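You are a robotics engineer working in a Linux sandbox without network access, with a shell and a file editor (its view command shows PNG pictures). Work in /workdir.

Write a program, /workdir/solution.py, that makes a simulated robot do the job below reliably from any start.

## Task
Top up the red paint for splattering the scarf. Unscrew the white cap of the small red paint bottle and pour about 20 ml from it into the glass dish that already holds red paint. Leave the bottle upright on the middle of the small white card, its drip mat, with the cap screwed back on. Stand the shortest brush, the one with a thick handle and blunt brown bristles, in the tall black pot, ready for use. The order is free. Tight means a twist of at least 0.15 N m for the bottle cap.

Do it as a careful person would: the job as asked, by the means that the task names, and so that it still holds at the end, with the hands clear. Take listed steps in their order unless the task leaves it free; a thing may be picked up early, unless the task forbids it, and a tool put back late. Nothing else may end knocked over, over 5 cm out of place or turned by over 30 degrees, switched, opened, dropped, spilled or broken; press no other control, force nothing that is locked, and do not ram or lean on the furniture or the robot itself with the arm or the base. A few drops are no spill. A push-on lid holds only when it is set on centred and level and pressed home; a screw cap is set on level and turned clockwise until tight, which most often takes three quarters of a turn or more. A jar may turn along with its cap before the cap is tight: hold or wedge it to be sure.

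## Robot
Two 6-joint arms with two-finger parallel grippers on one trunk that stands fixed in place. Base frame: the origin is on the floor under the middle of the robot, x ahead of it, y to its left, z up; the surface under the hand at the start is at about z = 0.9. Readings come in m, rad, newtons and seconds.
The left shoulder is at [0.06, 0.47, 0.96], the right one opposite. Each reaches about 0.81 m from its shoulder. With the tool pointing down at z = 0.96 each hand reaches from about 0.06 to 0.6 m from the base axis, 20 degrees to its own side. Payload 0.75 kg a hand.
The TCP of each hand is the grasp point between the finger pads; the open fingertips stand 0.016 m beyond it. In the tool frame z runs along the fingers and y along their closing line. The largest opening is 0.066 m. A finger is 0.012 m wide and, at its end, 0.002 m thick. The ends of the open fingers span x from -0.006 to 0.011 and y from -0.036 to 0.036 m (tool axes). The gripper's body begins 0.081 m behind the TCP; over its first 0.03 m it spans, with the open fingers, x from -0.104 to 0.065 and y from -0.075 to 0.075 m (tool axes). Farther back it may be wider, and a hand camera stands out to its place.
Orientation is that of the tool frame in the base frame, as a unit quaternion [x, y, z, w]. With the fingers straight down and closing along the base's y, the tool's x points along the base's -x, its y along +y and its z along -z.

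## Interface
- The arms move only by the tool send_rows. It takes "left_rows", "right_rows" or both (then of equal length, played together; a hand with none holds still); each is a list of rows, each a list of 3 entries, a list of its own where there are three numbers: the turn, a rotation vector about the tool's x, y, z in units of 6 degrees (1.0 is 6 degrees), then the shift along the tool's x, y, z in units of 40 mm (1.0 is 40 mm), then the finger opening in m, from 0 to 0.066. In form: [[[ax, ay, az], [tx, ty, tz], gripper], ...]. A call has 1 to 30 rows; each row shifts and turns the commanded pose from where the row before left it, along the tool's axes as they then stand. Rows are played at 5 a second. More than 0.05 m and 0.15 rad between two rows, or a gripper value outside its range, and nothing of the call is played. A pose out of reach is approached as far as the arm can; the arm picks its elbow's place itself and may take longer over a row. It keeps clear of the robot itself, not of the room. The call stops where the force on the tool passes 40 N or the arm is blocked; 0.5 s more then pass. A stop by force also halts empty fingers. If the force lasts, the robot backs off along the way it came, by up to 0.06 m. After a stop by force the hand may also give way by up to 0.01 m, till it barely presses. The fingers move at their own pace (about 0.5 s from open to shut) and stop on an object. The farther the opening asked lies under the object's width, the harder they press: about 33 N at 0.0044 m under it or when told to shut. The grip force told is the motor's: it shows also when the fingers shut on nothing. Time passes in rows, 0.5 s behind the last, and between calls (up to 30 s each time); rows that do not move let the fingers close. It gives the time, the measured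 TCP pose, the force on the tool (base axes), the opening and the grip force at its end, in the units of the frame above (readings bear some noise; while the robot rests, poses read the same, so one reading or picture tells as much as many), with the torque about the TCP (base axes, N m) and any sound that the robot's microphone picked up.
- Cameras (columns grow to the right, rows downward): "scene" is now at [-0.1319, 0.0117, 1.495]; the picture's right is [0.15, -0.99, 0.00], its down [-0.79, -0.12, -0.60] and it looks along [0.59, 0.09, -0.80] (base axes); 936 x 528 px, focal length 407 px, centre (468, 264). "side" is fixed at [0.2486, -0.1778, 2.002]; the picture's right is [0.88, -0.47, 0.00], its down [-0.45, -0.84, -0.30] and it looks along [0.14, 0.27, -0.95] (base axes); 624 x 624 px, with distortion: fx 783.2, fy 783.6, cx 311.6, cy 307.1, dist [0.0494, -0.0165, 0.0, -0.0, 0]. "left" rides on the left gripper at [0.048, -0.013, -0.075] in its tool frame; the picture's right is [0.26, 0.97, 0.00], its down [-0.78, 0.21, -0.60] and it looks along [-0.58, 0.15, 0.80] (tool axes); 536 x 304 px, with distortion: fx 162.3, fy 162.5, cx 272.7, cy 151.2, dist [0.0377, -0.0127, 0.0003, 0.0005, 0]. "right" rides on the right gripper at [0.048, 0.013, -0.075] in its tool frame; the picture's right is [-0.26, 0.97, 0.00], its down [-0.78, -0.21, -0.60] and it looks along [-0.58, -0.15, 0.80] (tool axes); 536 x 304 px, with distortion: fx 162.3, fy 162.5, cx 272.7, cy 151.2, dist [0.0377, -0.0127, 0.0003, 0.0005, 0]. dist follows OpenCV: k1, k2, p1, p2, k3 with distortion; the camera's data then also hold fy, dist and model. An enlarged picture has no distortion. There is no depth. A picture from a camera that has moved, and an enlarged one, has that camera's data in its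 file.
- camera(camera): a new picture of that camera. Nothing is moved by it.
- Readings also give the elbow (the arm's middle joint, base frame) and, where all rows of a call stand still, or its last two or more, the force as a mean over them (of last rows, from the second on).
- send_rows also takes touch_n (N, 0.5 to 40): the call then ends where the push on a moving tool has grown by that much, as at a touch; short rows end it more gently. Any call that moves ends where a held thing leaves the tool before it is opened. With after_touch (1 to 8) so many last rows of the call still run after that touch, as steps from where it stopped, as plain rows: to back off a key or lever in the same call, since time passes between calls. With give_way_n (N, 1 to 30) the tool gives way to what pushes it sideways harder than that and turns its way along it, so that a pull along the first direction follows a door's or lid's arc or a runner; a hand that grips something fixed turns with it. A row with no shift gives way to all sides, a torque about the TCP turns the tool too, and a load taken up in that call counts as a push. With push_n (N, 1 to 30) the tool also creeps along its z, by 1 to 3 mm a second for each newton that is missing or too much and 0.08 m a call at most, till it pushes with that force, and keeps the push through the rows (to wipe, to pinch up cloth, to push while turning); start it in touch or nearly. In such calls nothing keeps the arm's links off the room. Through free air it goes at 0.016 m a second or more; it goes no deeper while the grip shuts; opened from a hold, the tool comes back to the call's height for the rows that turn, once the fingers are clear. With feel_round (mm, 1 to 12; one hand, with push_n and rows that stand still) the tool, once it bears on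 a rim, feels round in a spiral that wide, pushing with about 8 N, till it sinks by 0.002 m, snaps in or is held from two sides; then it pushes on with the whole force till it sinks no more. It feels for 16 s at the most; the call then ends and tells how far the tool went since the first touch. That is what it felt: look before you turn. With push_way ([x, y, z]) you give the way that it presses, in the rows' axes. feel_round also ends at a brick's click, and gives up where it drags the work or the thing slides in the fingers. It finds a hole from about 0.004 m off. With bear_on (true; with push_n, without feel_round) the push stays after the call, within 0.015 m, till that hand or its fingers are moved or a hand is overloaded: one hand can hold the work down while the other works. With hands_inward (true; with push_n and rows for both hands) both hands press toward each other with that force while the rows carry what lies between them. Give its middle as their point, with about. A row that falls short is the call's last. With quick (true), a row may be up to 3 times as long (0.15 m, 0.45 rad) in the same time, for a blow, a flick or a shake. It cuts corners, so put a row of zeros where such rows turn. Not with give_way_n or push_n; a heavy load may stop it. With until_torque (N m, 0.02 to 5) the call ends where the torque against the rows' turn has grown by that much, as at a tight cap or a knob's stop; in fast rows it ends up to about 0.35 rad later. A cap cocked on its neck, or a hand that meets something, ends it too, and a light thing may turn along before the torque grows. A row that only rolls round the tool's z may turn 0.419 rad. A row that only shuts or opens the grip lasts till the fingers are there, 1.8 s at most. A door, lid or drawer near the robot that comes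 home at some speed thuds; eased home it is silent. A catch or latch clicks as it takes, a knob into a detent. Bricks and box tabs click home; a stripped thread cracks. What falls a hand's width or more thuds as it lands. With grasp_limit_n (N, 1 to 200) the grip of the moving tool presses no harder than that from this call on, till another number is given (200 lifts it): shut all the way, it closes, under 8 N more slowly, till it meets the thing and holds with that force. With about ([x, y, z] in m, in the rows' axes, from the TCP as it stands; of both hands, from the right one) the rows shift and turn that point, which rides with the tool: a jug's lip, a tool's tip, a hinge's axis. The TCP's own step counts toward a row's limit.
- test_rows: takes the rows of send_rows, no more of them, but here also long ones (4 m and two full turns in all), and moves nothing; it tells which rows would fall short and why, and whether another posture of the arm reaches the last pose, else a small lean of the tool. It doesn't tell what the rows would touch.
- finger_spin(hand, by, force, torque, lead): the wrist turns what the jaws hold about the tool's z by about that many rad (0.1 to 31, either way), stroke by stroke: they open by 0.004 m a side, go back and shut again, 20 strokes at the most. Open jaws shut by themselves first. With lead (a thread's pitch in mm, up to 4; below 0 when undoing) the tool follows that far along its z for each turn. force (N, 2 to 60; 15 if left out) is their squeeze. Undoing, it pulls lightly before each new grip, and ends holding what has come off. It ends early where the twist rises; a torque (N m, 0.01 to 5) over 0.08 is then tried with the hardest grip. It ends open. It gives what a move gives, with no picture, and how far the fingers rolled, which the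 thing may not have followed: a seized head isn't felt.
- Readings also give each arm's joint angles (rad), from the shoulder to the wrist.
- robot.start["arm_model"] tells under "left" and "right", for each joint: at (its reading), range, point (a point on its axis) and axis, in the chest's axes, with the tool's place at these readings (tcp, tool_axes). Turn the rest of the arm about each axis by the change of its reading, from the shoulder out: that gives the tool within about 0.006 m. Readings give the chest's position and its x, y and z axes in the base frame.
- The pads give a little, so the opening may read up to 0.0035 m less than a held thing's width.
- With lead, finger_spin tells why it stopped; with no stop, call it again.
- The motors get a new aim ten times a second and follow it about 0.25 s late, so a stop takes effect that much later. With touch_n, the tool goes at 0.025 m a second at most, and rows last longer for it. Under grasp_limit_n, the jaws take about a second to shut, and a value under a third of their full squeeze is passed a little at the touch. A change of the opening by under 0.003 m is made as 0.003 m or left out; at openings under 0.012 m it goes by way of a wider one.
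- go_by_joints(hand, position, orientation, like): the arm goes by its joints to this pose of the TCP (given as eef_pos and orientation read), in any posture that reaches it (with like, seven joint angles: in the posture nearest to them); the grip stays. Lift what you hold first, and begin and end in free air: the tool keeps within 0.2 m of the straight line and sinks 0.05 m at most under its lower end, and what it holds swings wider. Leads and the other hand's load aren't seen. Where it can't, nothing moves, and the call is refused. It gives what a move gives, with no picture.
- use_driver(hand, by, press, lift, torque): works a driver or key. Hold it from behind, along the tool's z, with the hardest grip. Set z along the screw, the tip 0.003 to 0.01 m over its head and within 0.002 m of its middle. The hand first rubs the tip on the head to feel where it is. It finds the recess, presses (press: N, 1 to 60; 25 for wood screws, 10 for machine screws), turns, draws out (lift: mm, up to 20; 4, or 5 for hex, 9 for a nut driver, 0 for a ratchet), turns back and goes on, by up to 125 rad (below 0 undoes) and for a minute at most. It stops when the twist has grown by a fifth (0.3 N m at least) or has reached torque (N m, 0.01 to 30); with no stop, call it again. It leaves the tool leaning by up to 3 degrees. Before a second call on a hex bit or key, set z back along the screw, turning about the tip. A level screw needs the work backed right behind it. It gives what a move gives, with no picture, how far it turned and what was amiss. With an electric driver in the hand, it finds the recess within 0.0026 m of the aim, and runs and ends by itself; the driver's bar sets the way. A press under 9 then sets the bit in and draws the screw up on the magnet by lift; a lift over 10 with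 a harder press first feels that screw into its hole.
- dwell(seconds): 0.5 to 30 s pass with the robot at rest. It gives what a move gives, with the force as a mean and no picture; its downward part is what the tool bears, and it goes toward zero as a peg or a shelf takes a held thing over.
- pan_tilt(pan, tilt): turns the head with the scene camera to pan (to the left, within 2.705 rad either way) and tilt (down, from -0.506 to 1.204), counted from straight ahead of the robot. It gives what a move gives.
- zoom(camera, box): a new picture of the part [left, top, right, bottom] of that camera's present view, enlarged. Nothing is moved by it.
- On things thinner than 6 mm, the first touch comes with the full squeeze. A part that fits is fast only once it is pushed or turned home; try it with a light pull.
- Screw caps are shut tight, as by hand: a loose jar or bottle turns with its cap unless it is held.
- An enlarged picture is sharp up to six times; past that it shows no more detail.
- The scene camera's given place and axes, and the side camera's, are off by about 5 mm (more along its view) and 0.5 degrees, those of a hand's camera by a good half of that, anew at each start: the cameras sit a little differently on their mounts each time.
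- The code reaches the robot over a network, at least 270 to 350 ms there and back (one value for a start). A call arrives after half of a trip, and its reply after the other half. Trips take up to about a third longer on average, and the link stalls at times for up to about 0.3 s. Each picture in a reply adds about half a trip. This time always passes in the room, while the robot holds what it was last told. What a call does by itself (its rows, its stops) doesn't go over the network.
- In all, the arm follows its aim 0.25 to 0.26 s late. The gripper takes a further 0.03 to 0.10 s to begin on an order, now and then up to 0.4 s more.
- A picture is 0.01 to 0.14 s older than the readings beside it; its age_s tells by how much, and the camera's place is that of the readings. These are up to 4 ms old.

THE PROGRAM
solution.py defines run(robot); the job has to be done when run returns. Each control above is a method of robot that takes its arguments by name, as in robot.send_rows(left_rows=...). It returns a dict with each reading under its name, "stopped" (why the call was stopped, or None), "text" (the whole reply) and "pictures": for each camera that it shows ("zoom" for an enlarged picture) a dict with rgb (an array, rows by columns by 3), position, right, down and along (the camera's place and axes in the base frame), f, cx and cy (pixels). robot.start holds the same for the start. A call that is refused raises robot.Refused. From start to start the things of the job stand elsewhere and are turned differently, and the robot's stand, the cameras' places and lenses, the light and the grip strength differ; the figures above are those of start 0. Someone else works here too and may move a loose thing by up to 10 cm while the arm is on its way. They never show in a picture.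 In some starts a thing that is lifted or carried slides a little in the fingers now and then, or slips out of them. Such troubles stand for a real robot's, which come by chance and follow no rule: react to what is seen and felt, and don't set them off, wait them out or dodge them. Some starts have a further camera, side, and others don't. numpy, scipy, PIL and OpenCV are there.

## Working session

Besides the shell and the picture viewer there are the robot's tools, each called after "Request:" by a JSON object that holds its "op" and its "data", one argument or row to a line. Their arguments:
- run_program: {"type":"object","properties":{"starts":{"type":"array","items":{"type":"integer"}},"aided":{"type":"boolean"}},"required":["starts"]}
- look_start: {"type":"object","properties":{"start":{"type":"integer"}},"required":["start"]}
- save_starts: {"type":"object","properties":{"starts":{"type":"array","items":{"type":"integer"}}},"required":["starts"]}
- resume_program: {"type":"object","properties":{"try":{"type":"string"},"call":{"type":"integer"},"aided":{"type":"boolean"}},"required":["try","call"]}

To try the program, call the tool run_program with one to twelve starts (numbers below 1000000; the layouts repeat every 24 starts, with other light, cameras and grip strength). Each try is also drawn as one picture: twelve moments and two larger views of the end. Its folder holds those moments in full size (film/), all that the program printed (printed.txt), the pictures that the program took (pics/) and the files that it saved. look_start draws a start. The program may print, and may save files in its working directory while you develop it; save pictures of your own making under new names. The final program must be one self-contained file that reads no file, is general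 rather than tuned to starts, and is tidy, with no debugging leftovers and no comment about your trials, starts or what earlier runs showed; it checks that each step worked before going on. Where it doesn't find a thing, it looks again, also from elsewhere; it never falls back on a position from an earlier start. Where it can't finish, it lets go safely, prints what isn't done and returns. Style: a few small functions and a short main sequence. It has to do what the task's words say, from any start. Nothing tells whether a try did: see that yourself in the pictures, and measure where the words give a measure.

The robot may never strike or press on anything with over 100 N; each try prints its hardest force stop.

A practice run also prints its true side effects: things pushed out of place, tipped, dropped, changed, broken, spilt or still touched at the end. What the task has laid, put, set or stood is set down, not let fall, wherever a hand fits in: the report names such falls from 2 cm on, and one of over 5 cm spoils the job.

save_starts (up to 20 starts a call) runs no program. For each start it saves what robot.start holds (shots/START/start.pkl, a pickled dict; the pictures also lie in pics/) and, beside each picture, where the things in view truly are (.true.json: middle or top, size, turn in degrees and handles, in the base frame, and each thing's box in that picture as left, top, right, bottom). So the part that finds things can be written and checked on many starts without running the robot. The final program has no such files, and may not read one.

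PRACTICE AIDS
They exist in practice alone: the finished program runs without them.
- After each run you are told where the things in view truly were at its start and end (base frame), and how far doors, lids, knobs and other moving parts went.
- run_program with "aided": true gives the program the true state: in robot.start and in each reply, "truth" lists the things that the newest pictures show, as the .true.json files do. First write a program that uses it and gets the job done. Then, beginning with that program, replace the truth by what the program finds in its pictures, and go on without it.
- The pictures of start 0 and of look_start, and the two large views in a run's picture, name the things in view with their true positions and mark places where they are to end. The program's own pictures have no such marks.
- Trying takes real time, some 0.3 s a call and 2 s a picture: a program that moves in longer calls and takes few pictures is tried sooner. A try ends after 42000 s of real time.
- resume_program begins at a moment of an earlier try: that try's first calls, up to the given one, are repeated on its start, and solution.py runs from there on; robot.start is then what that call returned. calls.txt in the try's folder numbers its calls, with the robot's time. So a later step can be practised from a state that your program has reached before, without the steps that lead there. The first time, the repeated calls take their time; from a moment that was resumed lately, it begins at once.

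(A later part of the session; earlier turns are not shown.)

```bash
cd /workdir && cat src/b_vision.py src/c_things.py
```

```text
# ---------------------------------------------------------------- pictures

class View:
    """A picture without distortion, with the pose that its camera was read to have."""

    def __init__(self, picture):
        rgb, self.f = picture["rgb"], picture["f"]
        self.centre = np.array([picture["cx"], picture["cy"]]) - 0.5
        if "dist" in picture:
            lens = np.array([[self.f, 0, self.centre[0]], [0, picture["fy"], self.centre[1]], [0, 0, 1]])
            self.f, self.centre = 2 * self.f, 2 * self.centre
            ideal = np.array([[self.f, 0, self.centre[0]], [0, self.f, self.centre[1]], [0, 0, 1]])
            size = 2 * rgb.shape[1], 2 * rgb.shape[0]
            maps = cv2.initUndistortRectifyMap(lens, picture["dist"], None, ideal, size, cv2.CV_32FC1)
            rgb = cv2.remap(rgb, *maps, cv2.INTER_CUBIC, borderMode=cv2.BORDER_REPLICATE)
        self.rgb = rgb
        self.size = np.array(rgb.shape[1::-1])
        self.lab = cv2.GaussianBlur(cv2.cvtColor(rgb, cv2.COLOR_RGB2LAB).astype(np.float32), (0, 0), 1.1)
        u, _, v = np.linalg.svd(np.stack([picture["right"], picture["down"], picture["along"]], 1))
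        self.read = shift(*picture["position"])
        self.read[:3, :3] = u @ v
        self.pose = self.read
        self.blockers = np.zeros((0, 4))

    def pixels(self, points):
        """Where points given in the camera's frame show."""
        return self.centre + self.f * points[..., :2] / np.maximum(points[..., 2:], 1e-3)

    def project(self, points):
        return self.pixels(apply(inv(self.pose), points))

    def inside(self, pixels, border=4):
        return ((pixels > border) & (pixels < self.size - 1 - border)).all(-1)

    def hidden(self, points):
        """Which points, given in the camera's frame, lie behind one of the blocking balls."""
        centres, radii = self.blockers[:, :3], self.blockers[:, 3]
        along = unit(points) @ centres.T
        near = (centres ** 2).sum(1) - along ** 2 < radii ** 2
        return (near & (along > 0) & (along < np.linalg.norm(points, axis=1)[:, None])).any(1)


def sample(image, pixels):
    """The image's values at an array of pixels of any shape."""
    flat = pixels.reshape(-1, 2).astype(np.float32)
    padded = np.resize(flat, (-(-len(flat) // 1024), 1024, 2))
    values = cv2.remap(image, padded, None, cv2.INTER_LINEAR, borderMode=cv2.BORDER_REPLICATE)
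    return values.reshape(-1, *image.shape[2:])[:len(flat)].reshape(*pixels.shape[:-1], *image.shape[2:])


# ---------------------------------------------------------------- outlines and their fit to edges

def segment(a, b, gap):
    """Points along an edge, each with the edge's direction."""
    a, b = np.array(a, float), np.array(b, float)
    t = np.linspace(0.05, 0.95, max(3, int(np.linalg.norm(b - a) / gap)))[:, None]
    return np.hstack([a + (b - a) * t, np.tile(unit(b - a), (len(t), 1))])


def polygon(corners, gap):
    edges = np.vstack([segment(a, b, gap) for a, b in zip(corners, np.roll(corners, 1, 0))])
    return lambda eye: edges


def revolved(walls, rings, gap):
    """Outline of a body of revolution about z, in mm.

    A wall is (r0, z0, r1, z1). A ring is (r, z, face): its near half always shows, and its far half
    from above where face is 1 or from below where it is -1.
    """
    def outline(eye):
        eye, parts = eye / MM, []
        towards, distance = np.arctan2(eye[1], eye[0]), max(np.hypot(eye[0], eye[1]), 1e-6)
        for r0, z0, r1, z1 in walls:
            grazing = (r0 + (r1 - r0) / (z1 - z0) * (eye[2] - z0)) / distance
            if abs(grazing) < 0.95:
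                for a in towards + np.arccos(grazing) * np.array([1, -1]):
                    c, s = np.cos(a), np.sin(a)
                    parts.append(segment([r0 * c, r0 * s, z0], [r1 * c, r1 * s, z1], gap))
        for r, z, face in rings:
            a = np.arange(0, 2 * np.pi, gap / r)
            a = a[(distance * np.cos(a - towards) > r) | (face * (eye[2] - z) > 0)]
            parts.append(np.stack([r * np.cos(a), r * np.sin(a), z + 0 * a, -np.sin(a), np.cos(a), 0 * a], 1))
        return np.vstack(parts) * [MM, MM, MM, 1, 1, 1]
    return outline


def placed(outline, T):
    """The outline of a thing that is fixed at T in another frame."""
    def moved(eye):
        edges = outline(apply(inv(T), eye))
        return np.hstack([apply(T, edges[:, :3]), edges[:, 3:] @ T[:3, :3].T])
    return moved


def expected_edges(view, outline, T):
    """The visible outline of a thing at T in the camera's frame: its points, their pixels and normals."""
    edges = outline(inv(T)[:3, 3])
    points = apply(T, edges[:, :3])
    pixels = view.pixels(points)
    along = view.pixels(points + 1e-4 * edges[:, 3:] @ T[:3, :3].T) - pixels + 1e-12
    keep = (points[:, 2] > 0.02) & view.inside(pixels) & ~view.hidden(points)
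    return edges[keep, :3], pixels[keep], unit(along[keep])[:, ::-1] * [1, -1]


def best_overlay(view, pixels, normals, reach, roll):
    """The pixels shifted by up to reach and turned by up to roll so that they lie on the most edges."""
    gradient = np.dstack([cv2.Sobel(view.lab, -1, 1, 0), cv2.Sobel(view.lab, -1, 0, 1)]) / 8
    steps = np.arange(-int(reach / 2), int(reach / 2) + 1) * 2
    moves = np.stack(np.meshgrid(steps, steps), -1).reshape(-1, 1, 2)
    few = slice(None, None, 1 + len(pixels) // 120)
    middle, best = pixels.mean(0), (-1, pixels)
    turns = int(roll * np.linalg.norm(pixels - middle, axis=1).max() / 4)
    for angle in np.linspace(-roll, roll, 2 * turns + 1) if turns else [0]:
        turned = (pixels - middle) @ turn(2, angle)[:2, :2].T + middle
        at = np.clip(np.round(turned[few] + moves).astype(int), 0, view.size - 1)
        g = gradient[at[..., 1], at[..., 0]]
        across = np.linalg.norm(g[..., :3] * normals[few, :1] + g[..., 3:] * normals[few, 1:], axis=-1)
        score = (across / (across + 4)).mean(1)
        if score.max() > best[0]:
            best = score.max(), turned + moves[score.argmax()]
    return best[1]


def nearest_edges(view, pixels, normals, reach):
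    """The marked edge near each pixel along its normal, and whether there is one."""
    steps = np.arange(-reach - 1, reach + 1.01, 0.5)
    line = sample(view.lab, pixels[:, None] + steps[:, None] * normals[:, None])
    g, steps = np.linalg.norm(line[:, 2:] - line[:, :-2], axis=-1), steps[2:-2]
    a, b, c = g[:, :-2], g[:, 1:-1], g[:, 2:]
    merit = ((b >= a) & (b >= c) & (b > 1.5)) * np.sqrt(b) * np.exp(-(steps / reach) ** 2)
    pick = np.arange(len(g)), merit.argmax(1)
    a, b, c = a[pick], b[pick], c[pick]
    offset = steps[pick[1]] + np.clip(0.25 * (a - c) / np.minimum(a - 2 * b + c, -1e-6), -0.25, 0.25)
    return pixels + offset[:, None] * normals, merit[pick] > 0


def solve(matches, x, spread, noise):
    """Robust least squares: a match is (view, place, points, pixels, normals), x has a prior around zero."""
    def misses(x):
        return np.concatenate([[0]] + [((view.pixels(apply(place(x), points)) - pixels) * normals).sum(1)
                                       for view, place, points, pixels, normals in matches if len(points)])
    r = misses(x)
    J = np.stack([(misses(x + 1e-3 * s) - r) / 1e-3 for s in np.diag(spread)], 1) / noise
    r, z, dz = r / noise, x / spread, np.zeros(len(x))
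    for _ in range(8):
        weighted = J.T / (1 + (r + J @ dz) ** 2) / 4
        dz = -np.linalg.solve(weighted @ J + np.eye(len(x)), weighted @ r + z)
    return x + dz * spread


def overlay_matches(sightings, x, reach, roll=0.0):
    """Matches that pull the sightings of one view, as a whole, to where they fit the picture best."""
    view = sightings[0][0]
    found = [expected_edges(view, outline, place(x)) for _, outline, place in sightings]
    pixels, normals = (np.vstack([f[k] for f in found]) for k in (1, 2))
    if len(pixels) < 10:
        return []
    moved = np.split(best_overlay(view, pixels, normals, reach, roll), np.cumsum([len(f[0]) for f in found]))
    return [(view, s[2], f[0], m, f[2]) for s, f, m in zip(sightings, found, moved)]


def edge_matches(sightings, x, reach):
    """For each (view, outline, place(x)) the match of its outline with the picture's edges within reach."""
    matches = []
    for view, outline, place in sightings:
        points, pixels, normals = expected_edges(view, outline, place(x))
        edges, ok = nearest_edges(view, pixels, normals, reach) if len(points) else (pixels, slice(0))
        matches.append((view, place, points[ok], edges[ok], normals[ok]))
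    return matches


def refine(sightings, x, spread, reaches=(10, 6, 4, 2.5, 2)):
    """Fit x so that the sightings lie on the pictures' edges."""
    for reach in reaches:
        x = solve(edge_matches(sightings, x, reach), x, spread, reach / 4)
    return x


def support(sightings, x):
    """The share of the expected outline that lies on edges."""
    hits = [np.zeros(0, bool)]
    for view, outline, place in sightings:
        _, pixels, normals = expected_edges(view, outline, place(x))
        if len(pixels):
            edges, ok = nearest_edges(view, pixels, normals, 3)
            hits.append(ok & (np.linalg.norm(edges - pixels, axis=1) < 1.5))
    hits = np.concatenate(hits)
    return hits.sum() / max(len(hits), 30)


# ---------------------------------------------------------------- the things and how they are recognised

# A thing's frame is on the table under it. The "body" is the bottle without its cap.
BRUSH_AXIS = shift(z=7 * MM) @ turn(1, np.pi / 2)
OUTLINES = {
    "card": polygon(grid([63.5, -63.5], [44.45, -44.45], 0.7)[[0, 1, 3, 2]], 5 * MM),
    "table edge": lambda eye: np.vstack([segment([0, -0.3, z], [0, 0.3, z], 5 * MM) for z in (0, -0.036)]),
    "pot": revolved([(37.9, 20, 39.8, 120)], [(39.9, 124.1, 1)], 6),
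    "dish": revolved([], [(34.2, 35.5, 1)], 5),
    "bottle": revolved([(17.2, 5, 17.2, 65), (15.4, 79, 15.4, 96)],
                       [(15.3, 76.9, 0), (15.1, 98.1, 1), (17, 65.6, 0), (16.1, 1, 0)], 4),
    "body": revolved([(17, 5, 17, 65), (10.2, 78, 10.2, 93)], [(10.2, 94.3, 1), (16.9, 65.6, 0), (16.4, 1, 0)], 3),
    "cap": revolved([(15.4, 2, 15.4, 19)], [(15.3, 0, -1), (15.1, 21.2, 1)], 2.5),
    "brush": placed(revolved([(3.7, -72, 7, -8), (7, -3, 6.3, 20), (6.3, 22, 6.8, 50), (7.2, 54, 7.8, 72)],
                             [(7.5, 73, 1), (3, -73.5, -1), (6.3, 20, 0), (7, 52, 0)], 2.5), BRUSH_AXIS),
}
BOTTLE_BALLS = np.vstack([balls(circle(12, 5, 8), 5), balls(grid(0, 0, [18, 34, 50, 62]), 17.5), balls(grid(0, 0, 85), 13)])
SHAPES = {
    "bottle": BOTTLE_BALLS,
    "body": BOTTLE_BALLS,
    "cap": balls(circle(8, 8, 6), 8),
    "brush": np.vstack([balls(grid(np.linspace(-70, -30, 6), 0, 7), 5), balls(grid(np.linspace(-20, 66, 9), 0, 7), 7.5)]),
}
WIDTHS = {"bottle": 0.031, "body": 0.032, "cap": 0.031, "brush": 0.013}
PROBES = {
    "card": [("white", True, grid([-55, -20, 20, 55], [-36, 0, 36], 0)),
             ("white", False, np.vstack([grid([-40, 0, 40], [-54, 54], 0), grid([-74, 74], [-34, 34], 0)]))],
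    "table edge": [("bare", True, grid([-12, 5, 25], [-300, -150, 0, 150, 300], 0)),
                   ("bare", False, grid([-4, -25], [-300, -150, 0, 150, 300], -36))],
    "pot": [("dark", True, grid(0, [-30, -10, 10, 30], [10, 50, 90])), ("dark", True, circle(28, 124)),
            ("dark", False, np.vstack([grid(0, [-52, 52], [20, 70, 120]), grid([-54], [-15, 15], 0)]))],
    "dish": [("red", True, circle(23, 20)), ("red", True, circle(8, 20, 4)), ("red", False, circle(44, 20))],
    "bottle": [("red", True, grid(-12, [-11, 0, 11], [8, 20, 32, 66])), ("white", True, grid(0, [-9, 0, 9], [86, 98])),
               ("red", False, grid(0, [-24, 24], [10, 25, 40]))],
    "body": [("red", True, grid(-12, [-11, 0, 11], [8, 20, 32, 66])), ("red", True, grid(-9, [-5, 0, 5], [80, 88])),
             ("red", False, grid(0, [-24, 24], [10, 25, 40]))],
    "cap": [("white", True, circle(11, 21)), ("bare", True, circle(27, 0)[3:10]), ("white", False, circle(26, 21))],
    "brush": [("white", True, grid([-69, -60, -40, -20, 0, 15, 35, 46], 0, 9)), ("white", False, grid([-60, -30, 0, 30], -14, 9)),
              ("white", False, grid([-60, -30, 0, 30], 14, 9)), ("white", False, grid([-82, 60, 70], 0, 9))],
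}
YAWS = {"table edge": np.arange(-15, 16) * DEG, "card": np.arange(-90, 90, 6) * DEG, "brush": np.arange(-180, 180, 5) * DEG}
WORK_AREA = grid(np.arange(180, 760, 4), np.arange(-450, 450, 4), TABLE / MM)


def ramp(value, low, high):
    return np.clip((value - low) / (high - low), 0, 1)


def redness(view, points):
    """How red the picture is at these points."""
    light = np.log(sample(view.rgb, view.project(points)) + 6.0)
    return ramp(light[..., 0] - light[..., 1], 0.45, 0.95)


def colour_maps(view):
    """How red, white, dark or like the bare table each pixel is, compared with the table's colour."""
    light = np.log(cv2.GaussianBlur(view.rgb, (0, 0), 0.8).astype(np.float32) + 6)
    pixels = view.project(WORK_AREA[::7])
    tone = light - np.median(sample(light, pixels[view.inside(pixels)]), 0)
    r, g, b = np.moveaxis(tone, 2, 0)
    red = ramp(r - g, 0.3, 0.7)
    return {"red": red, "white": ramp(b, 0.25, 0.5) * ramp(g, 0.05, 0.25), "dark": ramp(-r, 0.5, 0.8) * (1 - red),
            "bare": ramp(-abs(r - b), -0.25, -0.12) * ramp(-abs(g), -0.45, -0.25)}


def candidates(view, maps, name, count=3):
    """The likeliest poses of a thing by the colours on and around it, with their scores."""
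    def rate(places, yaw):
        score = 1 - 0.02 * abs(places[:, 1])
        for colour, wanted, points in PROBES[name]:
            seen = sample(maps[colour], view.project(places[:, None] + apply(turn(2, yaw), points))).mean(1)
            score = score * (seen if wanted else 1 - 0.8 * seen)
        return score
    yaws = YAWS.get(name, np.zeros(1))
    places = WORK_AREA[view.inside(view.project(WORK_AREA))]
    if len(yaws) > 1:
        places = places[sample(cv2.dilate(maps[PROBES[name][0][0]], np.ones((31, 31))), view.project(places)) > 0.3]
    if not len(places):
        return []
    scores = np.array([rate(places, yaw) for yaw in yaws])
    found = []
    for _ in range(count):
        k, i = np.unravel_index(scores.argmax(), scores.shape)
        found.append((shift(*places[i]) @ turn(2, yaws[k]), scores[k, i]))
        scores[np.ix_(np.cos(yaws - yaws[k]) > -0.5, np.linalg.norm(places - places[i], axis=1) < 0.05)] = 0
    return found
```

```bash
cd /workdir && cat dev/hooks.py dev/build.py dev/core.py dev/off.py dev/fm.py dev/pm.py; ls runs | tail -12; grep -v 'search\|^.*line ' runs/030_start4/printed.txt | cut -c1-330 | head -70
```

```text
import pickle, time as _time
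np.set_printoptions(precision=2, suppress=True, linewidth=170, legacy='1.25')
NM={'card':'blank gift card','pot':'brush pot','dish':'red paint dish','bottle':'paint bottle','brush':'stencil brush'}
TAP=[None]; SKETCH=[True]
def _f(a):
    if isinstance(a,float) or isinstance(a,np.floating): return f'{a:.4g}'
    if isinstance(a,np.ndarray): return np.array2string(a,precision=3 if abs(a).max()<1.01 else 1)
    if isinstance(a,(list,tuple)): return '['+' '.join(_f(b) for b in a)+']'
    return str(a)
def log(*a): print(f'[{TAP[0].n if TAP[0] else 0}]',*map(_f,a))
def truth(name):
    t=TAP[0].truth.get(name); return t and (t['centre'],t['yaw'],t['tilt'])
def sketch(sightings,x):
    if not (TAP[0] and SKETCH[0]): return
    views=[]
    for v,_,_ in sightings:
        if not any(v is w for w in views): views.append(v)
    ims=[]
    for v in views:
        px=np.vstack([expected_edges(v,o,p(x))[1] for w,o,p in sightings if w is v])
        im=v.rgb[...,::-1].copy()
        for a in px: cv2.circle(im,tuple(np.round(a*8).astype(int)),9,(0,255,0),-1,cv2.LINE_AA,3)
        c=(px.min(0)+px.max(0))/2 if len(px) else v.size/2; h=int(min(max(150,np.ptp(px,axis=0).max()*.65 if len(px) else 999),v.size[1]/2))
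        c=np.clip(c,h,v.size-h).astype(int)
        ims.append(cv2.resize(im[c[1]-h:c[1]+h,c[0]-h:c[0]+h],(330,330),interpolation=cv2.INTER_AREA))
    TAP[0].k+=1; cv2.imwrite(f'fit_{TAP[0].n:04d}_{TAP[0].k:03d}.jpg',np.hstack(ims))
class Tap:
    """counts calls, keeps the newest truth"""
    def __init__(s,robot,n=0): s._r=robot; s.n=n; s.k=0; s.start=robot.start; s.Refused=robot.Refused; s.truth={}; s.last=None; s._t(robot.start); TAP[0]=s
    def _t(s,r):
        seen=set()
        for t in r.get('truth',[]):
            if t['name'] not in seen: s.truth[t['name']]=t; seen.add(t['name'])
    def __getattr__(s,k):
        if k.startswith('_'): raise AttributeError(k)
        f=getattr(s._r,k)
        def g(**kw):
            s.n+=1; r=f(**kw); s._t(r)
            if 'time_s' in r and 'left_opening' in r: s.last=r
            if r.get('stopped'): print(f'[{s.n}] {k} STOPPED:',str(r['stopped'])[:200])
            for key in r:
                if 'sound' in key or 'heard' in key: print(f'[{s.n}] SOUND',key,r[key])
            return r
        return g
RESUME=[None]; FIRST=[None]; INJECT={}
def skip(step):
    if FIRST[0] and step.__name__!=FIRST[0]: return True
    FIRST[0]=None; return False
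def resumed(cell):
    if not RESUME[0]: return cell
    FIRST[0]=RESUME[0].split('/')[-1][6:-4]
    return load(cell.robot._r,RESUME[0])
def truth_in_hand(arm):
    t=TAP[0].truth.get(NM.get(arm.holds,{'body':'paint bottle','cap':'bottle cap'}.get(arm.holds)))
    return t and ('true',apply(inv(arm.pose),np.array(t['centre']))/MM,t['tilt'])
def save(cell,step):
    r=cell.robot; name=f'c{r.n:04d}_{step.__name__}'
    d={k:v for k,v in vars(cell).items() if k not in('robot','left','right','arms')}
    arms=[{k:v for k,v in vars(a).items() if k not in('robot','twin')} for a in cell.arms]
    d['camera']=cell.camera and vars(cell.camera)
    pickle.dump((d,arms,r.n,r.truth),open(name+'.pkl','wb'))
    print('==',name,'call',r.n,'t',r.last and r.last['time_s'])
def load(robot,path):
    d,arms,n,truth=pickle.load(open(path,'rb'))
    r=None
    if robot is not None: r=Tap(robot,n); r.truth={**truth,**r.truth}
    cell=Cell.__new__(Cell); vars(cell).update(d); cell.robot=r; old='uncapped' not in d
    if d['camera']: cell.camera=View.__new__(View); vars(cell.camera).update(d['camera'])
    cell.left,cell.right=cell.arms=Arm.__new__(Arm),Arm.__new__(Arm)
    for a,v,t in zip(cell.arms,arms,cell.arms[::-1]): vars(a).update(v); a.robot=r; a.twin=t
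    if old:
        cell.uncapped=cell.right.holds=='cap'; cell.right.in_hand=cell.right.in_hand@SEAT; cell.tilt=max(cell.tilt,70*DEG); cell.loose=[n for n in cell.loose]
    return cell

TRAIL=[]
def trail_text():
    t=' '.join(f'({a:.1f} {b:.1f} {c:.1f})' for a,b,c in TRAIL[-7:]); n=len(TRAIL); TRAIL.clear(); return f'n={n} '+t
def dump(arm,views):
    pickle.dump((arm.holds,arm.pose,arm.in_hand,[{k:v for k,v in vars(w).items() if k!='lab'} for w in views],truth_in_hand(arm)),open(f'h{TAP[0].n:04d}_{arm.holds}.dump','wb'))
"""build.py [final | RUN CALL]: solution.py as one file, with or without the development hooks"""
import sys,glob,re
parts=[open(f).read().strip('\n') for f in sorted(glob.glob('/workdir/src/*.py'))]
s='\n\n\n'.join(parts)+'\n'
if sys.argv[1:]==['final']: s=''.join(l for l in s.splitlines(True) if not l.rstrip().endswith('#D'))
else: s+='\n\n'+open('/workdir/dev/hooks.py').read()
if len(sys.argv)>2: s+=f'\nRESUME[0]="{glob.glob(f"/workdir/runs/{sys.argv[1]}/c{int(sys.argv[2]):04d}_*.pkl")[0]}"\n'
open('/workdir/solution.py','w').write(s)
import glob as _g
for _f in sorted(_g.glob('/workdir/src/*.py'))+['/workdir/dev/hooks.py']:
    exec(compile(open(_f).read(), _f, 'exec'))
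"""offline cells from saved starts, with true places"""
from core import *
import json,glob
class Dummy:
    def __init__(s,n): s.start=pickle.load(open(f'/workdir/shots/{n}/start.pkl','rb'))
def offline(n):
    r=Dummy(n); cell=Cell(r)
    things={}
    for f in glob.glob(f'/workdir/shots/{n}/pics/*.true.json'):
        for t in json.load(open(f))['things']: things.setdefault(t['name'],[]).append(t)
    card=things['blank gift card'][0]['centre']
    for k,v in NM.items():
        t=min(things[v],key=lambda t:np.hypot(t['centre'][0]-card[0],t['centre'][1]-card[1]))
        cell.places[k]=shift(*t['centre'][:2],TABLE)@turn(2,t['yaw']*DEG*(k in('brush','card')))
    cell.places['table edge']=shift(card[0]-.185,0,TABLE)
    bx,by=cell.places['bottle'][:2,3]
    cell.clutter=np.array([[bx+.173,by+.105,.045,1.07],[bx+.13,by-.162,.035,1.07],[bx+.21,by-.175,.035,1.07],[bx+.26,by+.03,.02,1.07]])
    for a in cell.arms:
        a.q=min(a.postures(tool_pose([0.25, -0.5 * SIGN[a.hand], 1.16], 0, np.pi / 2)), key=lambda q: abs(q[3])); a.read=links(a.hand,a.q)[2]
    v=View(r.start['pictures']['scene']); cell.camera=v
    return cell
import sys,glob,cv2,numpy as np
d=sys.argv[1]; ims=[]
for c in sys.argv[2].split(','):
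    for f in sorted(glob.glob(f'/workdir/runs/{d}/fit_{int(c):04d}_*.jpg'))[-1:]:
        im=cv2.imread(f); im=np.pad(im,((0,0),(0,990-im.shape[1]),(0,0))); cv2.putText(im,c,(5,20),0,.7,(0,255,255),2); ims.append(im)
if len(ims)%2: ims.append(0*ims[0])
cv2.imwrite('/workdir/dev/m.png',np.vstack([np.hstack(ims[i:i+2]) for i in range(0,len(ims),2)]))
import sys,glob,cv2; from mont import mont
d=sys.argv[1]; fs=sorted(glob.glob(f'/workdir/runs/{d}/pics/*.png'))
if len(sys.argv)>2:
    a,b=[int(x) for x in sys.argv[2].split(':')]; fs=[f for f in fs if a<=int(f.split('/')[-1].split('_')[0])<=b]
if len(sys.argv)>3 and sys.argv[3]!='all': fs=[f for f in fs if any(k in f for k in sys.argv[3].split(','))]
w=int(sys.argv[4]) if len(sys.argv)>4 else 536
ims=[cv2.imread(f) for f in fs]; ims=[cv2.resize(i,(w,int(w*i.shape[0]/i.shape[1])),interpolation=cv2.INTER_AREA) for i in ims]
cv2.imwrite('/workdir/dev/m.png',mont(ims,max(1,1650//w),1,[f.split('/')[-1][:-4] for f in fs])); print(len(fs))
023_start1
023_start2
024_start2
025_start3
025_start4
025_start5
025_start6
026_start3
027_start3
028_start3
029_start3
030_start4
== c0293_pour call 293 t None
[303] pour plan 0.014 0.03264 [ 0. 30.]
[307] level 0.907 [[16.9 11.51] [23.4 4.571] [26.9 9.534]]
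[307] poured 0
[310] base 1.5 0.9278
[310] held body [ 5.1 -0.9  4.3 -0.5 62.7 -4.4] 0.7213 [true [ -4.4   1.8 -11.9] 3]
[313] dish below 0 0
[315] tilt 76 [-1.2  0.7  0.3 -5.5 -0.2 -3.2] [[0.516 0.128 0.97] -76 75]
[317] level 0.907 [[17 11.72] [26.9 9.651]]
[317] poured 0.1798
[320] base -5.5 0.9923
[320] held body [ -4.   -0.7  -3.6   0.1 -48.9   7. ] 0.754 [true [  3.1   1.4 -13.4] 3]
[323] dish below 0 0
[325] tilt 82 [-2.9  0.2 -1.4  0.6  0.9 -3.2] [[0.521 0.13 0.971] -68 83]
[327] level 0.907 [[17 11.4] [23.1 4.649] [26.9 9.511]]
[327] poured 0.1716
[330] base -4 0.982
[330] held body [-4.1 -0.3 -0.5 -0.2 -9.2  5.4] 0.8372 [true [  3.3   0.9 -13.6] 3]
[333] dish below 0 0
[335] tilt 88 [-0.5  0.4 -0.8  1.3  8.5 -2.7] [[0.52 0.129 0.974] -61 90]
[337] level 0.907 [[20.5 12.8] [26.9 9.653]]
[337] poured 11.04
[340] base -3.5 0.9661
[340] held body [-2.5 -0.3 -0.5 -0.2 -5.3  4.9] 0.7955 [true [  3.4   1.4 -13.2] 3]
[343] dish below 0 0
[345] tilt 91.38 [-0.2  0.3  0.  -0.2 -0.5  1.6] [[0.52 0.129 0.976] -57 94]
[347] level 0.8837 [[22.7 12.5] [26.8 9.646]]
[347] poured 17.94
[350] base -4.5 0.9728
[350] held body [ 1.6  0.3  0.7  0.2 12.4 -3.4] 0.7656 [true [  4.1   1.1 -12.9] 3]
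[356] base -3 0.9563
[356] held body [ -1.7  -0.3  -1.8  -0.2 -29.9   6.2] 0.6842 [true [  3.7   3.4 -14.8] 3]
[366] sink left 11.19 [-0.236 -0.193 -0.32 ] n=4 (0.1 -1.0 26.2) (0.1 0.4 26.8) (0.1 0.3 27.0) (0.1 0.3 27.1)
[372] regrip [-6.2  3.2] 0.75 [[0.27 -0.053 0.947] -107 0]
[376] pour plan 0.01271 0.03262 [ 0. 45.]
[380] level 0.907 [[22.8 12.54] [26.8 9.594]]
[380] poured 18.09
== c0380_close_bottle call 380 t 725.5
[386] base -1.5 0.8466
[386] held body [  1.4  -0.5   8.9  -0.5 -15.9  -2.1] 0.6818 [true [ -7.3   2.6 -18. ] 1]
[397] sink left 12.87 [-0.482 -0.139  0.142] n=5 (0.1 -1.6 26.6) (-0.0 0.0 26.9) (-0.0 0.1 27.0) (-0.0 0.1 27.0) (-0.0 0.2 26.9)
[403] regrip [-9.2  0.9] 0.75 [[0.261 -0.052 0.947] -106 0]
[406] held cap [ -1.5  -1.   -2.    0.5 -12.3  -0.1] 0.9213 [true [-5.2  1.5  4.1] 1]
[422] sink right 7.199 [0.195 0.436 0.01 ] n=5 (-0.3 0.1 17.1) (-0.1 0.2 17.1) (0.1 0.4 17.2) (0.1 0.5 17.2) (0.1 0.4 17.4)
[427] pair [0.7788 0.9007] [ 1.3  0.8 53.9] [-0.004  0.007  1.   ] [-0.016 -0.017  1.   ] 0.9002
[444] sink right 0 [-0.169 -0.272  0.14 ] n=17 (-0.3 0.3 12.8) (-0.2 0.1 10.0) (-0.4 0.1 7.8) (1.0 -0.4 6.0) (0.5 -0.1 2.6) (-0.1 -0.1 1.3) (-0.1 -0.3 -0.1)
[449] pair [0.7077 0.8654] [-0.2 -0.5 24.6] [-0.008  0.009  1.   ] [-0.011 -0.01   1.   ] 0.9004
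[458] sink right 6.519 [ 0.153  0.284 -0.046] n=8 (-0.1 0.1 22.9) (-0.4 0.7 21.0) (-0.5 0.6 20.8) (-0.1 0.2 20.8) (-0.1 0.2 20.9) (-0.2 -0.4 19.8) (-0.3 -0.4 19.7)
[463] pair [0.7026 0.902] [-0.1 -0.5 21.5] [-0.008  0.01   1.   ] [-0.014 -0.014  1.   ] 0.9005
[468] held cap [-1.   0.2 -1.7  0.3 18.6 -0. ] 0.978 [true [-5.2 -3.6  3.8] 0]
[482] sink right 0 [-0.236 -0.574 -0.136] n=8 (0.7 0.1 12.4) (0.1 -0.3 9.7) (-0.1 -0.1 8.2) (0.4 0.7 5.9) (0.2 0.3 3.2) (0.0 0.1 1.1) (-0.5 0.2 -1.8)
[487] pair [0.705 0.8903] [-0.2  0.8 31.2] [-0.006  0.001  1.   ] [0.007 0.005 1.   ] 0.9008
[494] sink right 2.24 [-0.149  0.08  -0.056] n=7 (-0.3 0.9 4.9) (0.7 0.5 4.8) (-0.7 0.4 4.3) (0.1 -0.6 1.7) (0.2 -0.5 0.4) (0.4 -0.1 0.3) (0.2 -0.1 -0.7)
[499] pair [0.7194 0.8889] [-0.2 -0.4 24.7] [-0.006  0.004  1.   ] [-0.     0.004  1.   ] 0.9006
[512] sink right 7.196 [-0.239  0.409 -0.065] n=12 (-0.5 -0.1 16.8) (-0.7 -0.1 16.7) (-0.6 -0.2 15.9) (-0.3 -0.1 15.8) (0.1 -0.0 15.6) (0.5 -0.2 15.4) (0.4 -0.2 15.3)
[517] pair [0.6891 0.88] [ 0.2 -0.6 17.7] [-0.007  0.005  1.   ] [-0.014  0.008  1.   ] 0.9001
[522] held cap [-0.8 -0.2 -1.4 -1.1 -2.5  0. ] 0.989 [true [-5.2 -3.9  3.7] 2]
[542] sink right 0 [ 0.074 -0.576 -0.005] n=9 (0.5 0.2 8.1) (0.3 0.2 7.0) (-0.9 0.1 5.8) (-0.8 -0.1 4.6) (1.1 0.1 4.5) (0.7 -0.2 2.3) (-1.3 0.3 -1.6)
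[547] pair [0.71 0.8782] [-0.9  0.3 32.3] [0.003 0.001 1.   ] [0.003 0.003 1.   ] 0.9002
[558] sink right 6.146 [ 0.111  0.392 -0.077] n=11 (-0.5 0.1 4.5) (-0.4 0.2 3.5) (-0.7 0.2 2.3) (-0.1 0.5 1.5) (0.1 0.2 1.5) (0.0 -0.4 0.1) (0.2 -0.1 -0.8)
[563] pair [0.7143 0.875] [ 0.4 -0.4 23.6] [-0.006  0.006  1.   ] [-0.004  0.     1.   ] 0.9002
[580] sink right 7.441 [ 0.111  0.04  -0.007] n=16 (-0.2 -0.2 13.7) (-0.1 0.1 12.0) (-0.1 0.0 11.6) (-0.2 -0.1 9.9) (-0.3 -0.3 9.4) (-0.4 -0.4 9.3) (-0.2 0.0 9.1)
[585] pair [0.6492 0.8701] [0.9 0.1 9.6] [-0.02   0.001  1.   ] [ 0.    -0.007  1.   ] 0.9013
[590] held cap [-1.3 -0.  -1.5 -0.3  0.3  0. ] 0.9778 [true [-5.1 -3.6  3.6] 1]
[604] sink right 0 [ 0.093 -0.791 -0.11 ] n=7 (-0.7 0.1 14.2) (0.6 0.3 13.8) (0.3 -0.1 10.5) (0.5 0.1 9.3) (0.5 -0.4 4.4) (-0.1 0.5 3.3) (-0.6 0.4 -1.7)
[609] pair [0.7588 0.8947] [-0.7  0.7 33.1] [-0.001 -0.     1.   ] [0.006 0.003 1.   ] 0.9003
[617] sink right 2.228 [-0.182  0.184 -0.062] n=8 (-0.5 0.4 8.3) (-0.5 0.1 6.0) (-0.5 0.3 5.4) (-0.5 -0.3 2.9) (-0.4 -0.2 1.7) (0.1 0.2 1.3) (0.2 0.1 -0.0)
[622] pair [0.7113 0.8824] [ 0.4 -0.3 24.1] [-0.009  0.006  1.   ] [0.003 0.003 1.   ] 0.9004
[640] sink right 6.634 [ 0.178  0.177 -0.235] n=17 (-0.5 -0.0 13.9) (-0.4 -0.1 11.9) (-0.5 -0.4 10.1) (-0.5 -0.3 10.0) (-0.4 0.7 9.5) (-0.1 0.0 8.4) (-0.3 0.2 7.6)
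[645] pair [0.6578 0.8867] [ 1.2 -0.4 10.4] [-0.011 -0.004  1.   ] [-0.008  0.005  1.   ] 0.9004
```

```bash
cd /workdir && grep -v 'search\|^.*line ' runs/030_start4/printed.txt | cut -c1-260 | sed -n 71,140p; for r in 025_start3 025_start5 025_start6; do grep 'pair\|tighten\|close_bottle\|seat\|gap' runs/$r/printed.txt | cut -c1-200 | tail -14; done
```

```text
[650] held cap [-0.5  0.  -1.7 -0.4  0.7  0. ] 0.9889 [true [-4.8 -3.6  3.8] 2]
[670] sink right 0.7743 [-0.335 -0.039 -0.028] n=14 (-0.4 -0.0 8.2) (-0.1 0.3 7.0) (-0.1 0.3 6.7) (-0.4 0.2 3.4) (-0.4 0.2 3.2) (-0.2 0.2 1.1) (-0.1 0.3 -0.2)
[675] pair [0.715 0.8645] [-0.3  0.1 32.6] [-0.004  0.001  1.   ] [-0.006  0.004  1.   ] 0.9005
[681] sink right 0 [-0.087 -0.148 -0.205] n=6 (-0.7 -0.2 7.3) (0.0 0.5 7.5) (0.0 0.5 4.5) (-0.3 -0.0 2.2) (-0.1 -0.2 0.7) (-0.3 -0.5 -1.5)
[686] pair [0.7047 0.8903] [ 0.4 -0.6 23.3] [-0.009 -0.001  1.   ] [-0.007  0.007  1.   ] 0.8999
[704] sink right 7.114 [-0.037  0.112 -0.119] n=17 (0.5 -0.2 10.1) (0.5 -0.3 10.1) (-0.4 0.3 9.8) (-0.5 0.3 9.8) (-0.2 0.2 8.6) (0.0 -0.3 7.6) (0.1 -0.4 7.4)
[709] pair [0.6417 0.8836] [ 0.2 -0.6  8. ] [-0.006 -0.004  1.   ] [-0.013  0.014  1.   ] 0.9002
[714] held cap [-1.  -0.3 -1.6 -2.1 -2.8  0.1] 0.9677 [true [-4.8 -3.4  3.6] 2]
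[731] sink right 0 [-0.053 -0.397 -0.124] n=11 (0.4 0.4 8.7) (0.8 -0.2 8.2) (0.5 -0.1 7.2) (0.5 0.1 5.9) (-0.3 0.0 3.3) (-0.3 0.2 1.7) (-0.4 0.6 -2.3)
[736] pair [0.6985 0.8654] [-0.2  0.2 29.7] [0.001 0.    1.   ] [-0.003  0.01   1.   ] 0.9008
[743] sink right 1.772 [-0.142  0.085 -0.061] n=7 (-0.4 0.2 4.1) (-0.1 1.0 3.9) (0.1 0.7 3.7) (-0.3 -0.5 1.2) (-0.1 -0.6 1.3) (-0.1 -0.6 1.2) (0.0 -0.4 -2.6)
[748] pair [0.6804 0.8808] [ 0.1 -0.9 22.4] [-0.007 -0.004  1.   ] [-0.009  0.007  1.   ] 0.9004
[762] sink right 6.745 [ 0.157  0.29  -0.091] n=13 (-0.3 -0.2 17.3) (-0.4 -0.1 15.8) (-0.3 -0.3 14.3) (0.1 0.1 13.5) (0.1 0.3 13.3) (-0.4 0.2 12.2) (-0.3 -0.0 11.3)
[767] pair [0.6492 0.8235] [-0.5 -0.3 13. ] [-0.011 -0.002  1.   ] [-0.008  0.002  1.   ] 0.8996
close_bottle: the cap does not go onto the neck
== c0771_close_bottle call 771 t 1146.3
[782] regrip [-0.481  0.606] 0.7931 [[0.261 -0.051 0.947] -104 1]
[785] held cap [-1.6 -0.6 -1.6 -0.8 -4.5  0. ] 0.9333 [true [-4.8  1.3  4.5] 0]
[805] sink right 7.073 [ 0.224  0.051 -0.042] n=10 (-0.4 -0.0 11.0) (-0.5 -0.3 9.1) (-0.3 0.1 9.0) (-0.2 -0.1 9.0) (0.1 0.4 8.6) (0.0 0.4 8.5) (-0.0 0.6 8.6)
[810] pair [0.7837 0.9013] [ 0.7 -0.  43.3] [-0.001 -0.01   1.   ] [-0.018  0.004  1.   ] 0.9003
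[824] sink right 0.7081 [-0.196 -0.161 -0.004] n=14 (-0.2 0.6 10.9) (-0.4 -0.1 7.7) (-0.0 -0.3 6.7) (0.7 0.3 4.7) (0.1 -0.2 1.1) (0.2 -0.2 0.3) (0.2 -0.1 -0.8)
[829] pair [0.7436 0.9079] [ 0.1 -0.4 24.1] [-0.006 -0.006  1.   ] [-0.017  0.006  1.   ] 0.9
[850] sink right 7.055 [ 0.004  0.002 -0.029] n=20 (-0.3 -0.4 9.5) (-0.2 -0.6 7.9) (0.2 -0.6 6.8) (-0.1 -0.4 5.5) (0.2 1.0 5.3) (-0.8 0.3 4.2) (-0.8 0.3 4.2)
[855] pair [0.6138 0.8658] [-0.3 -0.3  6.8] [-0.006 -0.001  1.   ] [-0.02  0.01  1.  ] 0.8988
[860] held cap [-1.  -0.5 -2.2 -2.5  3.8  0.1] 0.9457 [true [-5.1 -3.4  4.4] 2]
[873] sink right 0 [-0.139 -0.259 -0.099] n=6 (0.8 -0.9 12.8) (0.9 -0.5 10.3) (0.7 -0.7 8.6) (-0.9 1.0 3.9) (-0.7 0.9 3.7) (0.7 -0.5 -0.6)
[878] pair [0.6699 0.8993] [ 1.4 -0.3 32.4] [-0.005 -0.015  1.   ] [-0.012  0.015  1.   ] 0.8992
[886] sink right 2.29 [-0.077 -0.137 -0.059] n=8 (0.4 -0.1 7.9) (0.1 -0.2 7.6) (-0.1 -0.4 5.6) (-0.6 0.9 4.0) (-0.5 0.6 1.4) (-0.3 0.7 1.2) (-0.4 -0.2 -0.7)
[891] pair [0.6834 0.9013] [-0.1 -0.6 23.9] [-0.018 -0.017  1.   ] [-0.011  0.009  1.   ] 0.899
[903] sink right 7.618 [-0.332  0.39  -0.054] n=11 (-0.2 0.1 18.5) (-0.1 0.2 16.9) (-0.2 0.1 16.8) (-0.3 0.1 16.7) (-0.5 0.0 16.4) (-0.8 0.1 16.3) (-0.7 0.3 16.2)
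[908] pair [0.6786 0.86] [-0.4 -0.1 17.3] [-0.007 -0.006  1.   ] [-0.021  0.019  1.   ] 0.8999
[913] held cap [-0.9 -0.4 -1.5 -2.8 -0.5  0.1] 0.9667 [true [-5.7 -3.8  4.3] 3]
[928] sink right 0 [-0.289 -0.416 -0.02 ] n=9 (-0.1 0.1 9.9) (0.2 0.5 9.9) (0.3 0.2 7.3) (0.2 0.5 6.6) (0.2 0.2 3.4) (-0.3 -0.1 0.5) (-0.1 0.8 -2.6)
[933] pair [0.7164 0.8766] [-0.1  0.2 30.4] [ 0.002 -0.006  1.   ] [-0.013  0.03   0.999] 0.9003
[939] sink right 0.5082 [ 0.104  0.036 -0.17 ] n=6 (-0.2 -0.1 4.5) (-0.3 -0.3 3.6) (-0.0 0.2 2.8) (-0.1 -0.1 1.5) (-0.2 -0.2 0.4) (-0.3 -0.2 -1.9)
[944] pair [0.7071 0.8947] [-0.4 -0.6 23. ] [-0.005 -0.017  1.   ] [-0.015  0.018  1.   ] 0.9
[958] sink right 7.344 [-0.058  0.224  0.074] n=13 (0.0 -0.0 17.8) (-0.2 0.1 16.2) (-0.2 -0.4 13.8) (-0.2 -0.1 12.9) (-0.2 -0.1 12.4) (-0.3 -0.2 12.5) (-0.2 -0.2 12.4)
[963] pair [0.6667 0.8414] [-0.2 -0.3 15.7] [-0.005 -0.008  1.   ] [-0.017  0.019  1.   ] 0.8994
[968] held cap [-0.9 -0.2 -1.3 -3.5 -1.5  0.1] 0.978 [true [-5.6 -3.4  4.5] 2]
[981] sink right 0 [-0.333 -0.498 -0.009] n=7 (0.2 0.6 16.1) (0.1 0.2 13.2) (0.1 0.5 12.9) (0.0 0.2 11.3) (-0.2 -0.1 7.5) (-0.2 -0.2 5.7) (-0.0 0.1 -0.1)
[986] pair [0.7171 0.8701] [ 0.9  0.1 32.8] [ 0.003 -0.014  1.   ] [-0.013  0.027  1.   ] 0.9001
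[994] sink right 0 [-0.001  0.011 -0.093] n=8 (-0.4 0.3 6.2) (-0.1 -0.0 6.1) (0.0 -0.3 5.0) (0.1 0.0 4.5) (-0.0 0.1 3.3) (-0.3 -0.2 1.1) (-0.0 0.5 -3.2)
[999] pair [0.6769 0.8954] [-0.   0.2 21.5] [-0.007 -0.002  1.   ] [-0.02   0.025  1.   ] 0.8999
[1013] sink right 6.849 [ 0.077  0.143 -0.048] n=13 (-0.6 0.1 15.9) (-0.5 0.4 15.7) (-0.1 -0.5 14.6) (0.1 -0.3 13.2) (-0.1 -0.4 12.0) (0.2 -0.3 10.7) (0.2 -0.3 10.5)
[1018] pair [0.6597 0.8523] [-0.3 -0.4 12.2] [-0.004  0.003  1.   ] [-0.007  0.019  1.   ] 0.8996
[1023] held cap [-0.7 -0.1 -1.2 -3.3  0.8  0.1] 0.9565 [true [-5.2 -4.1  4.2] 3]
[1036] sink right 0 [-0.561 -0.781 -0.137] n=7 (0.6 0.5 15.0) (0.6 0.3 13.0) (0.6 0.1 11.8) (0.3 -0.4 9.3) (-0.6 0.5 6.3) (-0.3 1.3 3.8) (0.8 -0.6 -0.6)
[1041] pair [0.6683 0.8758] [ 1.6 -0.7 32.6] [-0.002  0.006  1.   ] [-0.006  0.035  0.999] 0.9004
[1051] sink right 4.927 [-0.091  0.34  -0.063] n=10 (0.2 -0.3 6.1) (-0.2 -0.3 5.2) (-0.3 0.1 5.1) (-0.3 -0.4 2.6) (-0.2 -0.0 2.3) (-0.1 0.2 1.8) (-0.5 0.3 -0.4)
[1056] pair [0.7236 0.8816] [-0.8  0.  24.7] [-0.004 -0.012  1.   ] [-0.016  0.027  1.   ] 0.9002
[1075] sink right 7.179 [-0.282  0.163 -0.01 ] n=18 (-0.3 -0.2 11.4) (-0.6 0.4 11.2) (-0.6 0.4 11.1) (-0.5 0.4 9.9) (-0.4 0.5 8.3) (-0.3 0.1 7.5) (-0.2 -0.0 7.4)
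[1080] pair [0.6546 0.8986] [ 0.5 -0.5  9. ] [-0.006 -0.006  1.   ] [-0.018  0.039  0.999] 0.9007
[1085] held cap [ -0.1  -0.1  -1.5  -1.7 -56.    0. ] 0.883 [true [-4.8 -3.2  4.2] 4]
[1100] sink right 7.069 [ 0.159  0.216 -0.1  ] n=9 (0.0 -0.4 17.1) (0.1 0.2 16.9) (0.2 0.4 16.5) (0.3 0.0 15.2) (-0.5 -0.7 12.6) (-0.8 -0.6 12.5) (-0.8 -0.4 12.3)
[1105] pair [0.7596 0.8667] [-0.8 -0.1 48.5] [-0.003 -0.006  1.   ] [-0.059 -0.001  0.998] 0.9004
[1125] sink right 0 [-0.082 -0.14   0.167] n=20 (-0.4 -0.3 8.3) (-0.3 0.1 7.1) (-0.2 0.0 6.0) (-0.1 0.3 5.4) (-0.1 -0.1 1.6) (-0.4 -0.2 0.0) (-0.4 0.4 -3.1)
[1130] pair [0.6751 0.9085] [-0.6  0.2 21.5] [ 0.001 -0.     1.   ] [-0.062  0.008  0.998] 0.9
[1149] sink right 6.928 [-0.104 -0.031 -0.022] n=18 (-0.3 -0.1 8.9) (-0.1 0.4 8.6) (-0.5 0.1 6.3) (-0.6 -0.1 4.7) (-0.4 0.3 4.6) (-0.0 0.3 4.2) (0.5 0.1 3.9)
[1154] pair [0.6283 0.831] [-0.2 -0.8  5.2] [ 0.012 -0.003  1.   ] [-0.049  0.015  0.999] 0.9001
[1155] tighten 2.995 0.01912 False
[1156] tighten 5.275 0.06186 False
[1160] tighten 8.267 0.1299 False
[1161] send_rows STOPPED: stopped in row 11 (right hand): the torque grew by the amount asked; the commanded pose is now the measured one
[1162] tighten 9.302 0.2857 True
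[1167] pair [0.5486 0.8661] [-1.8 -0.3 -0.9] [-0.025  0.034  0.999] [-0.048  0.015  0.999] 0.9008
== c1170_free_hands call 1170 t 1604.4
== c1179_place_bottle call 1179 t 1645.3
[1190] look bottle [-0.4 -1.5 -0.  -0.  -0.  -0. ] 0.8247
[1197] look bottle [-0.143 -0.009 -0.    -0.    -0.     0.   ] 0.6562
[1206] grasp bottle left 0.0294 17.8
[290] pair [0.7633 0.9051] [-1.1 -2.3 39.4] [0.026 0.001 1.   ] [-0.028 -0.027  0.999] 0.9022
== c0383_close_bottle call 383 t 777.8
[415] pair [0.6965 0.8633] [-3.5 -1.2 30.9] [ 0.018 -0.007  1.   ] [0.002 0.001 1.   ] 0.9004
[427] pair [0.6961 0.8531] [-1.5  0.6 26.8] [ 0.011 -0.008  1.   ] [ 0.006 -0.001  1.   ] 0.9003
[438] pair [0.5829 0.4085] [-4.3 -4.5  8.4] [-0.01   0.001  1.   ] [0.015 0.006 1.   ] 0.8988
close_bottle: the cap does not sit on the neck
== c0440_close_bottle call 440 t 856.1
close_bottle: the right arm cannot follow its way
== c0453_close_bottle call 453 t 870.6
close_bottle: the right arm cannot follow its way
== c0463_close_bottle call 463 t 882.0
close_bottle: the right arm cannot follow its way
[251] pair [0.6942 0.8618] [-0.9 -0.3 33.6] [0.003 0.011 1.   ] [-0.031 -0.026  0.999] 0.9011
== c0343_close_bottle call 343 t 714.0
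[378] pair [0.7594 0.8533] [ 3.7 -2.2 37.7] [0.022 0.014 1.   ] [-0.007 -0.012  1.   ] 0.9008
[389] pair [0.6995 0.8784] [-0.4 -1.6 27.4] [0.018 0.016 1.   ] [-0.009 -0.009  1.   ] 0.9006
close_bottle: the right arm was stopped (stopped in row 1 (right hand): the force on the tool passed its limit at 40 N (the readings are from after the stop); the commanded pose is now the measured on
== c0395_close_bottle call 395 t 788.4
[420] pair [0.7204 0.875] [ 3.1 -3.1 35.8] [0.02  0.026 0.999] [ 0.006 -0.003  1.   ] 0.9008
[432] pair [0.7073 0.8693] [-0.3 -1.4 26.7] [0.023 0.031 0.999] [ 0.009 -0.004  1.   ] 0.9013
[440] pair [0.5882 0.7616] [-4.3 -0.7 -2.7] [0.014 0.013 1.   ] [0.015 0.009 1.   ] 0.9049
[441] tighten 2.999 -7.142e-05 False
[442] tighten 5.304 0.0475 False
[446] tighten 8.297 0.06456 False
[448] tighten 9.515 0.4017 True
[453] pair [0.5987 0.6066] [ 0.4 -0.4 -2.2] [0.034 0.039 0.999] [ 0.076 -0.049  0.996] 0.9051
[301] pair [0.7569 0.8961] [ 1.  -1.  35.3] [-0.021  0.005  1.   ] [-0.01  -0.024  1.   ] 0.9018
== c0369_close_bottle call 369 t 752.9
[403] pair [0.6714 0.8487] [-0.4 -1.6 37. ] [0.007 0.003 1.   ] [-0.014 -0.008  1.   ] 0.9026
[412] pair [0.6714 0.9007] [-0.8 -0.7 28.2] [ 0.005 -0.001  1.   ] [-0.014 -0.003  1.   ] 0.9024
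[420] pair [0.5916 0.8442] [0.  0.3 2.3] [-0.003  0.004  1.   ] [-0.016 -0.01   1.   ] 0.9023
[421] tighten 2.995 0.05788 False
[423] tighten 4.741 0.4883 True
[428] pair [0.6879 0.7767] [ 0.  -0.3 -1.5] [-0.003  0.01   1.   ] [-0.006 -0.008  1.   ] 0.9008
```

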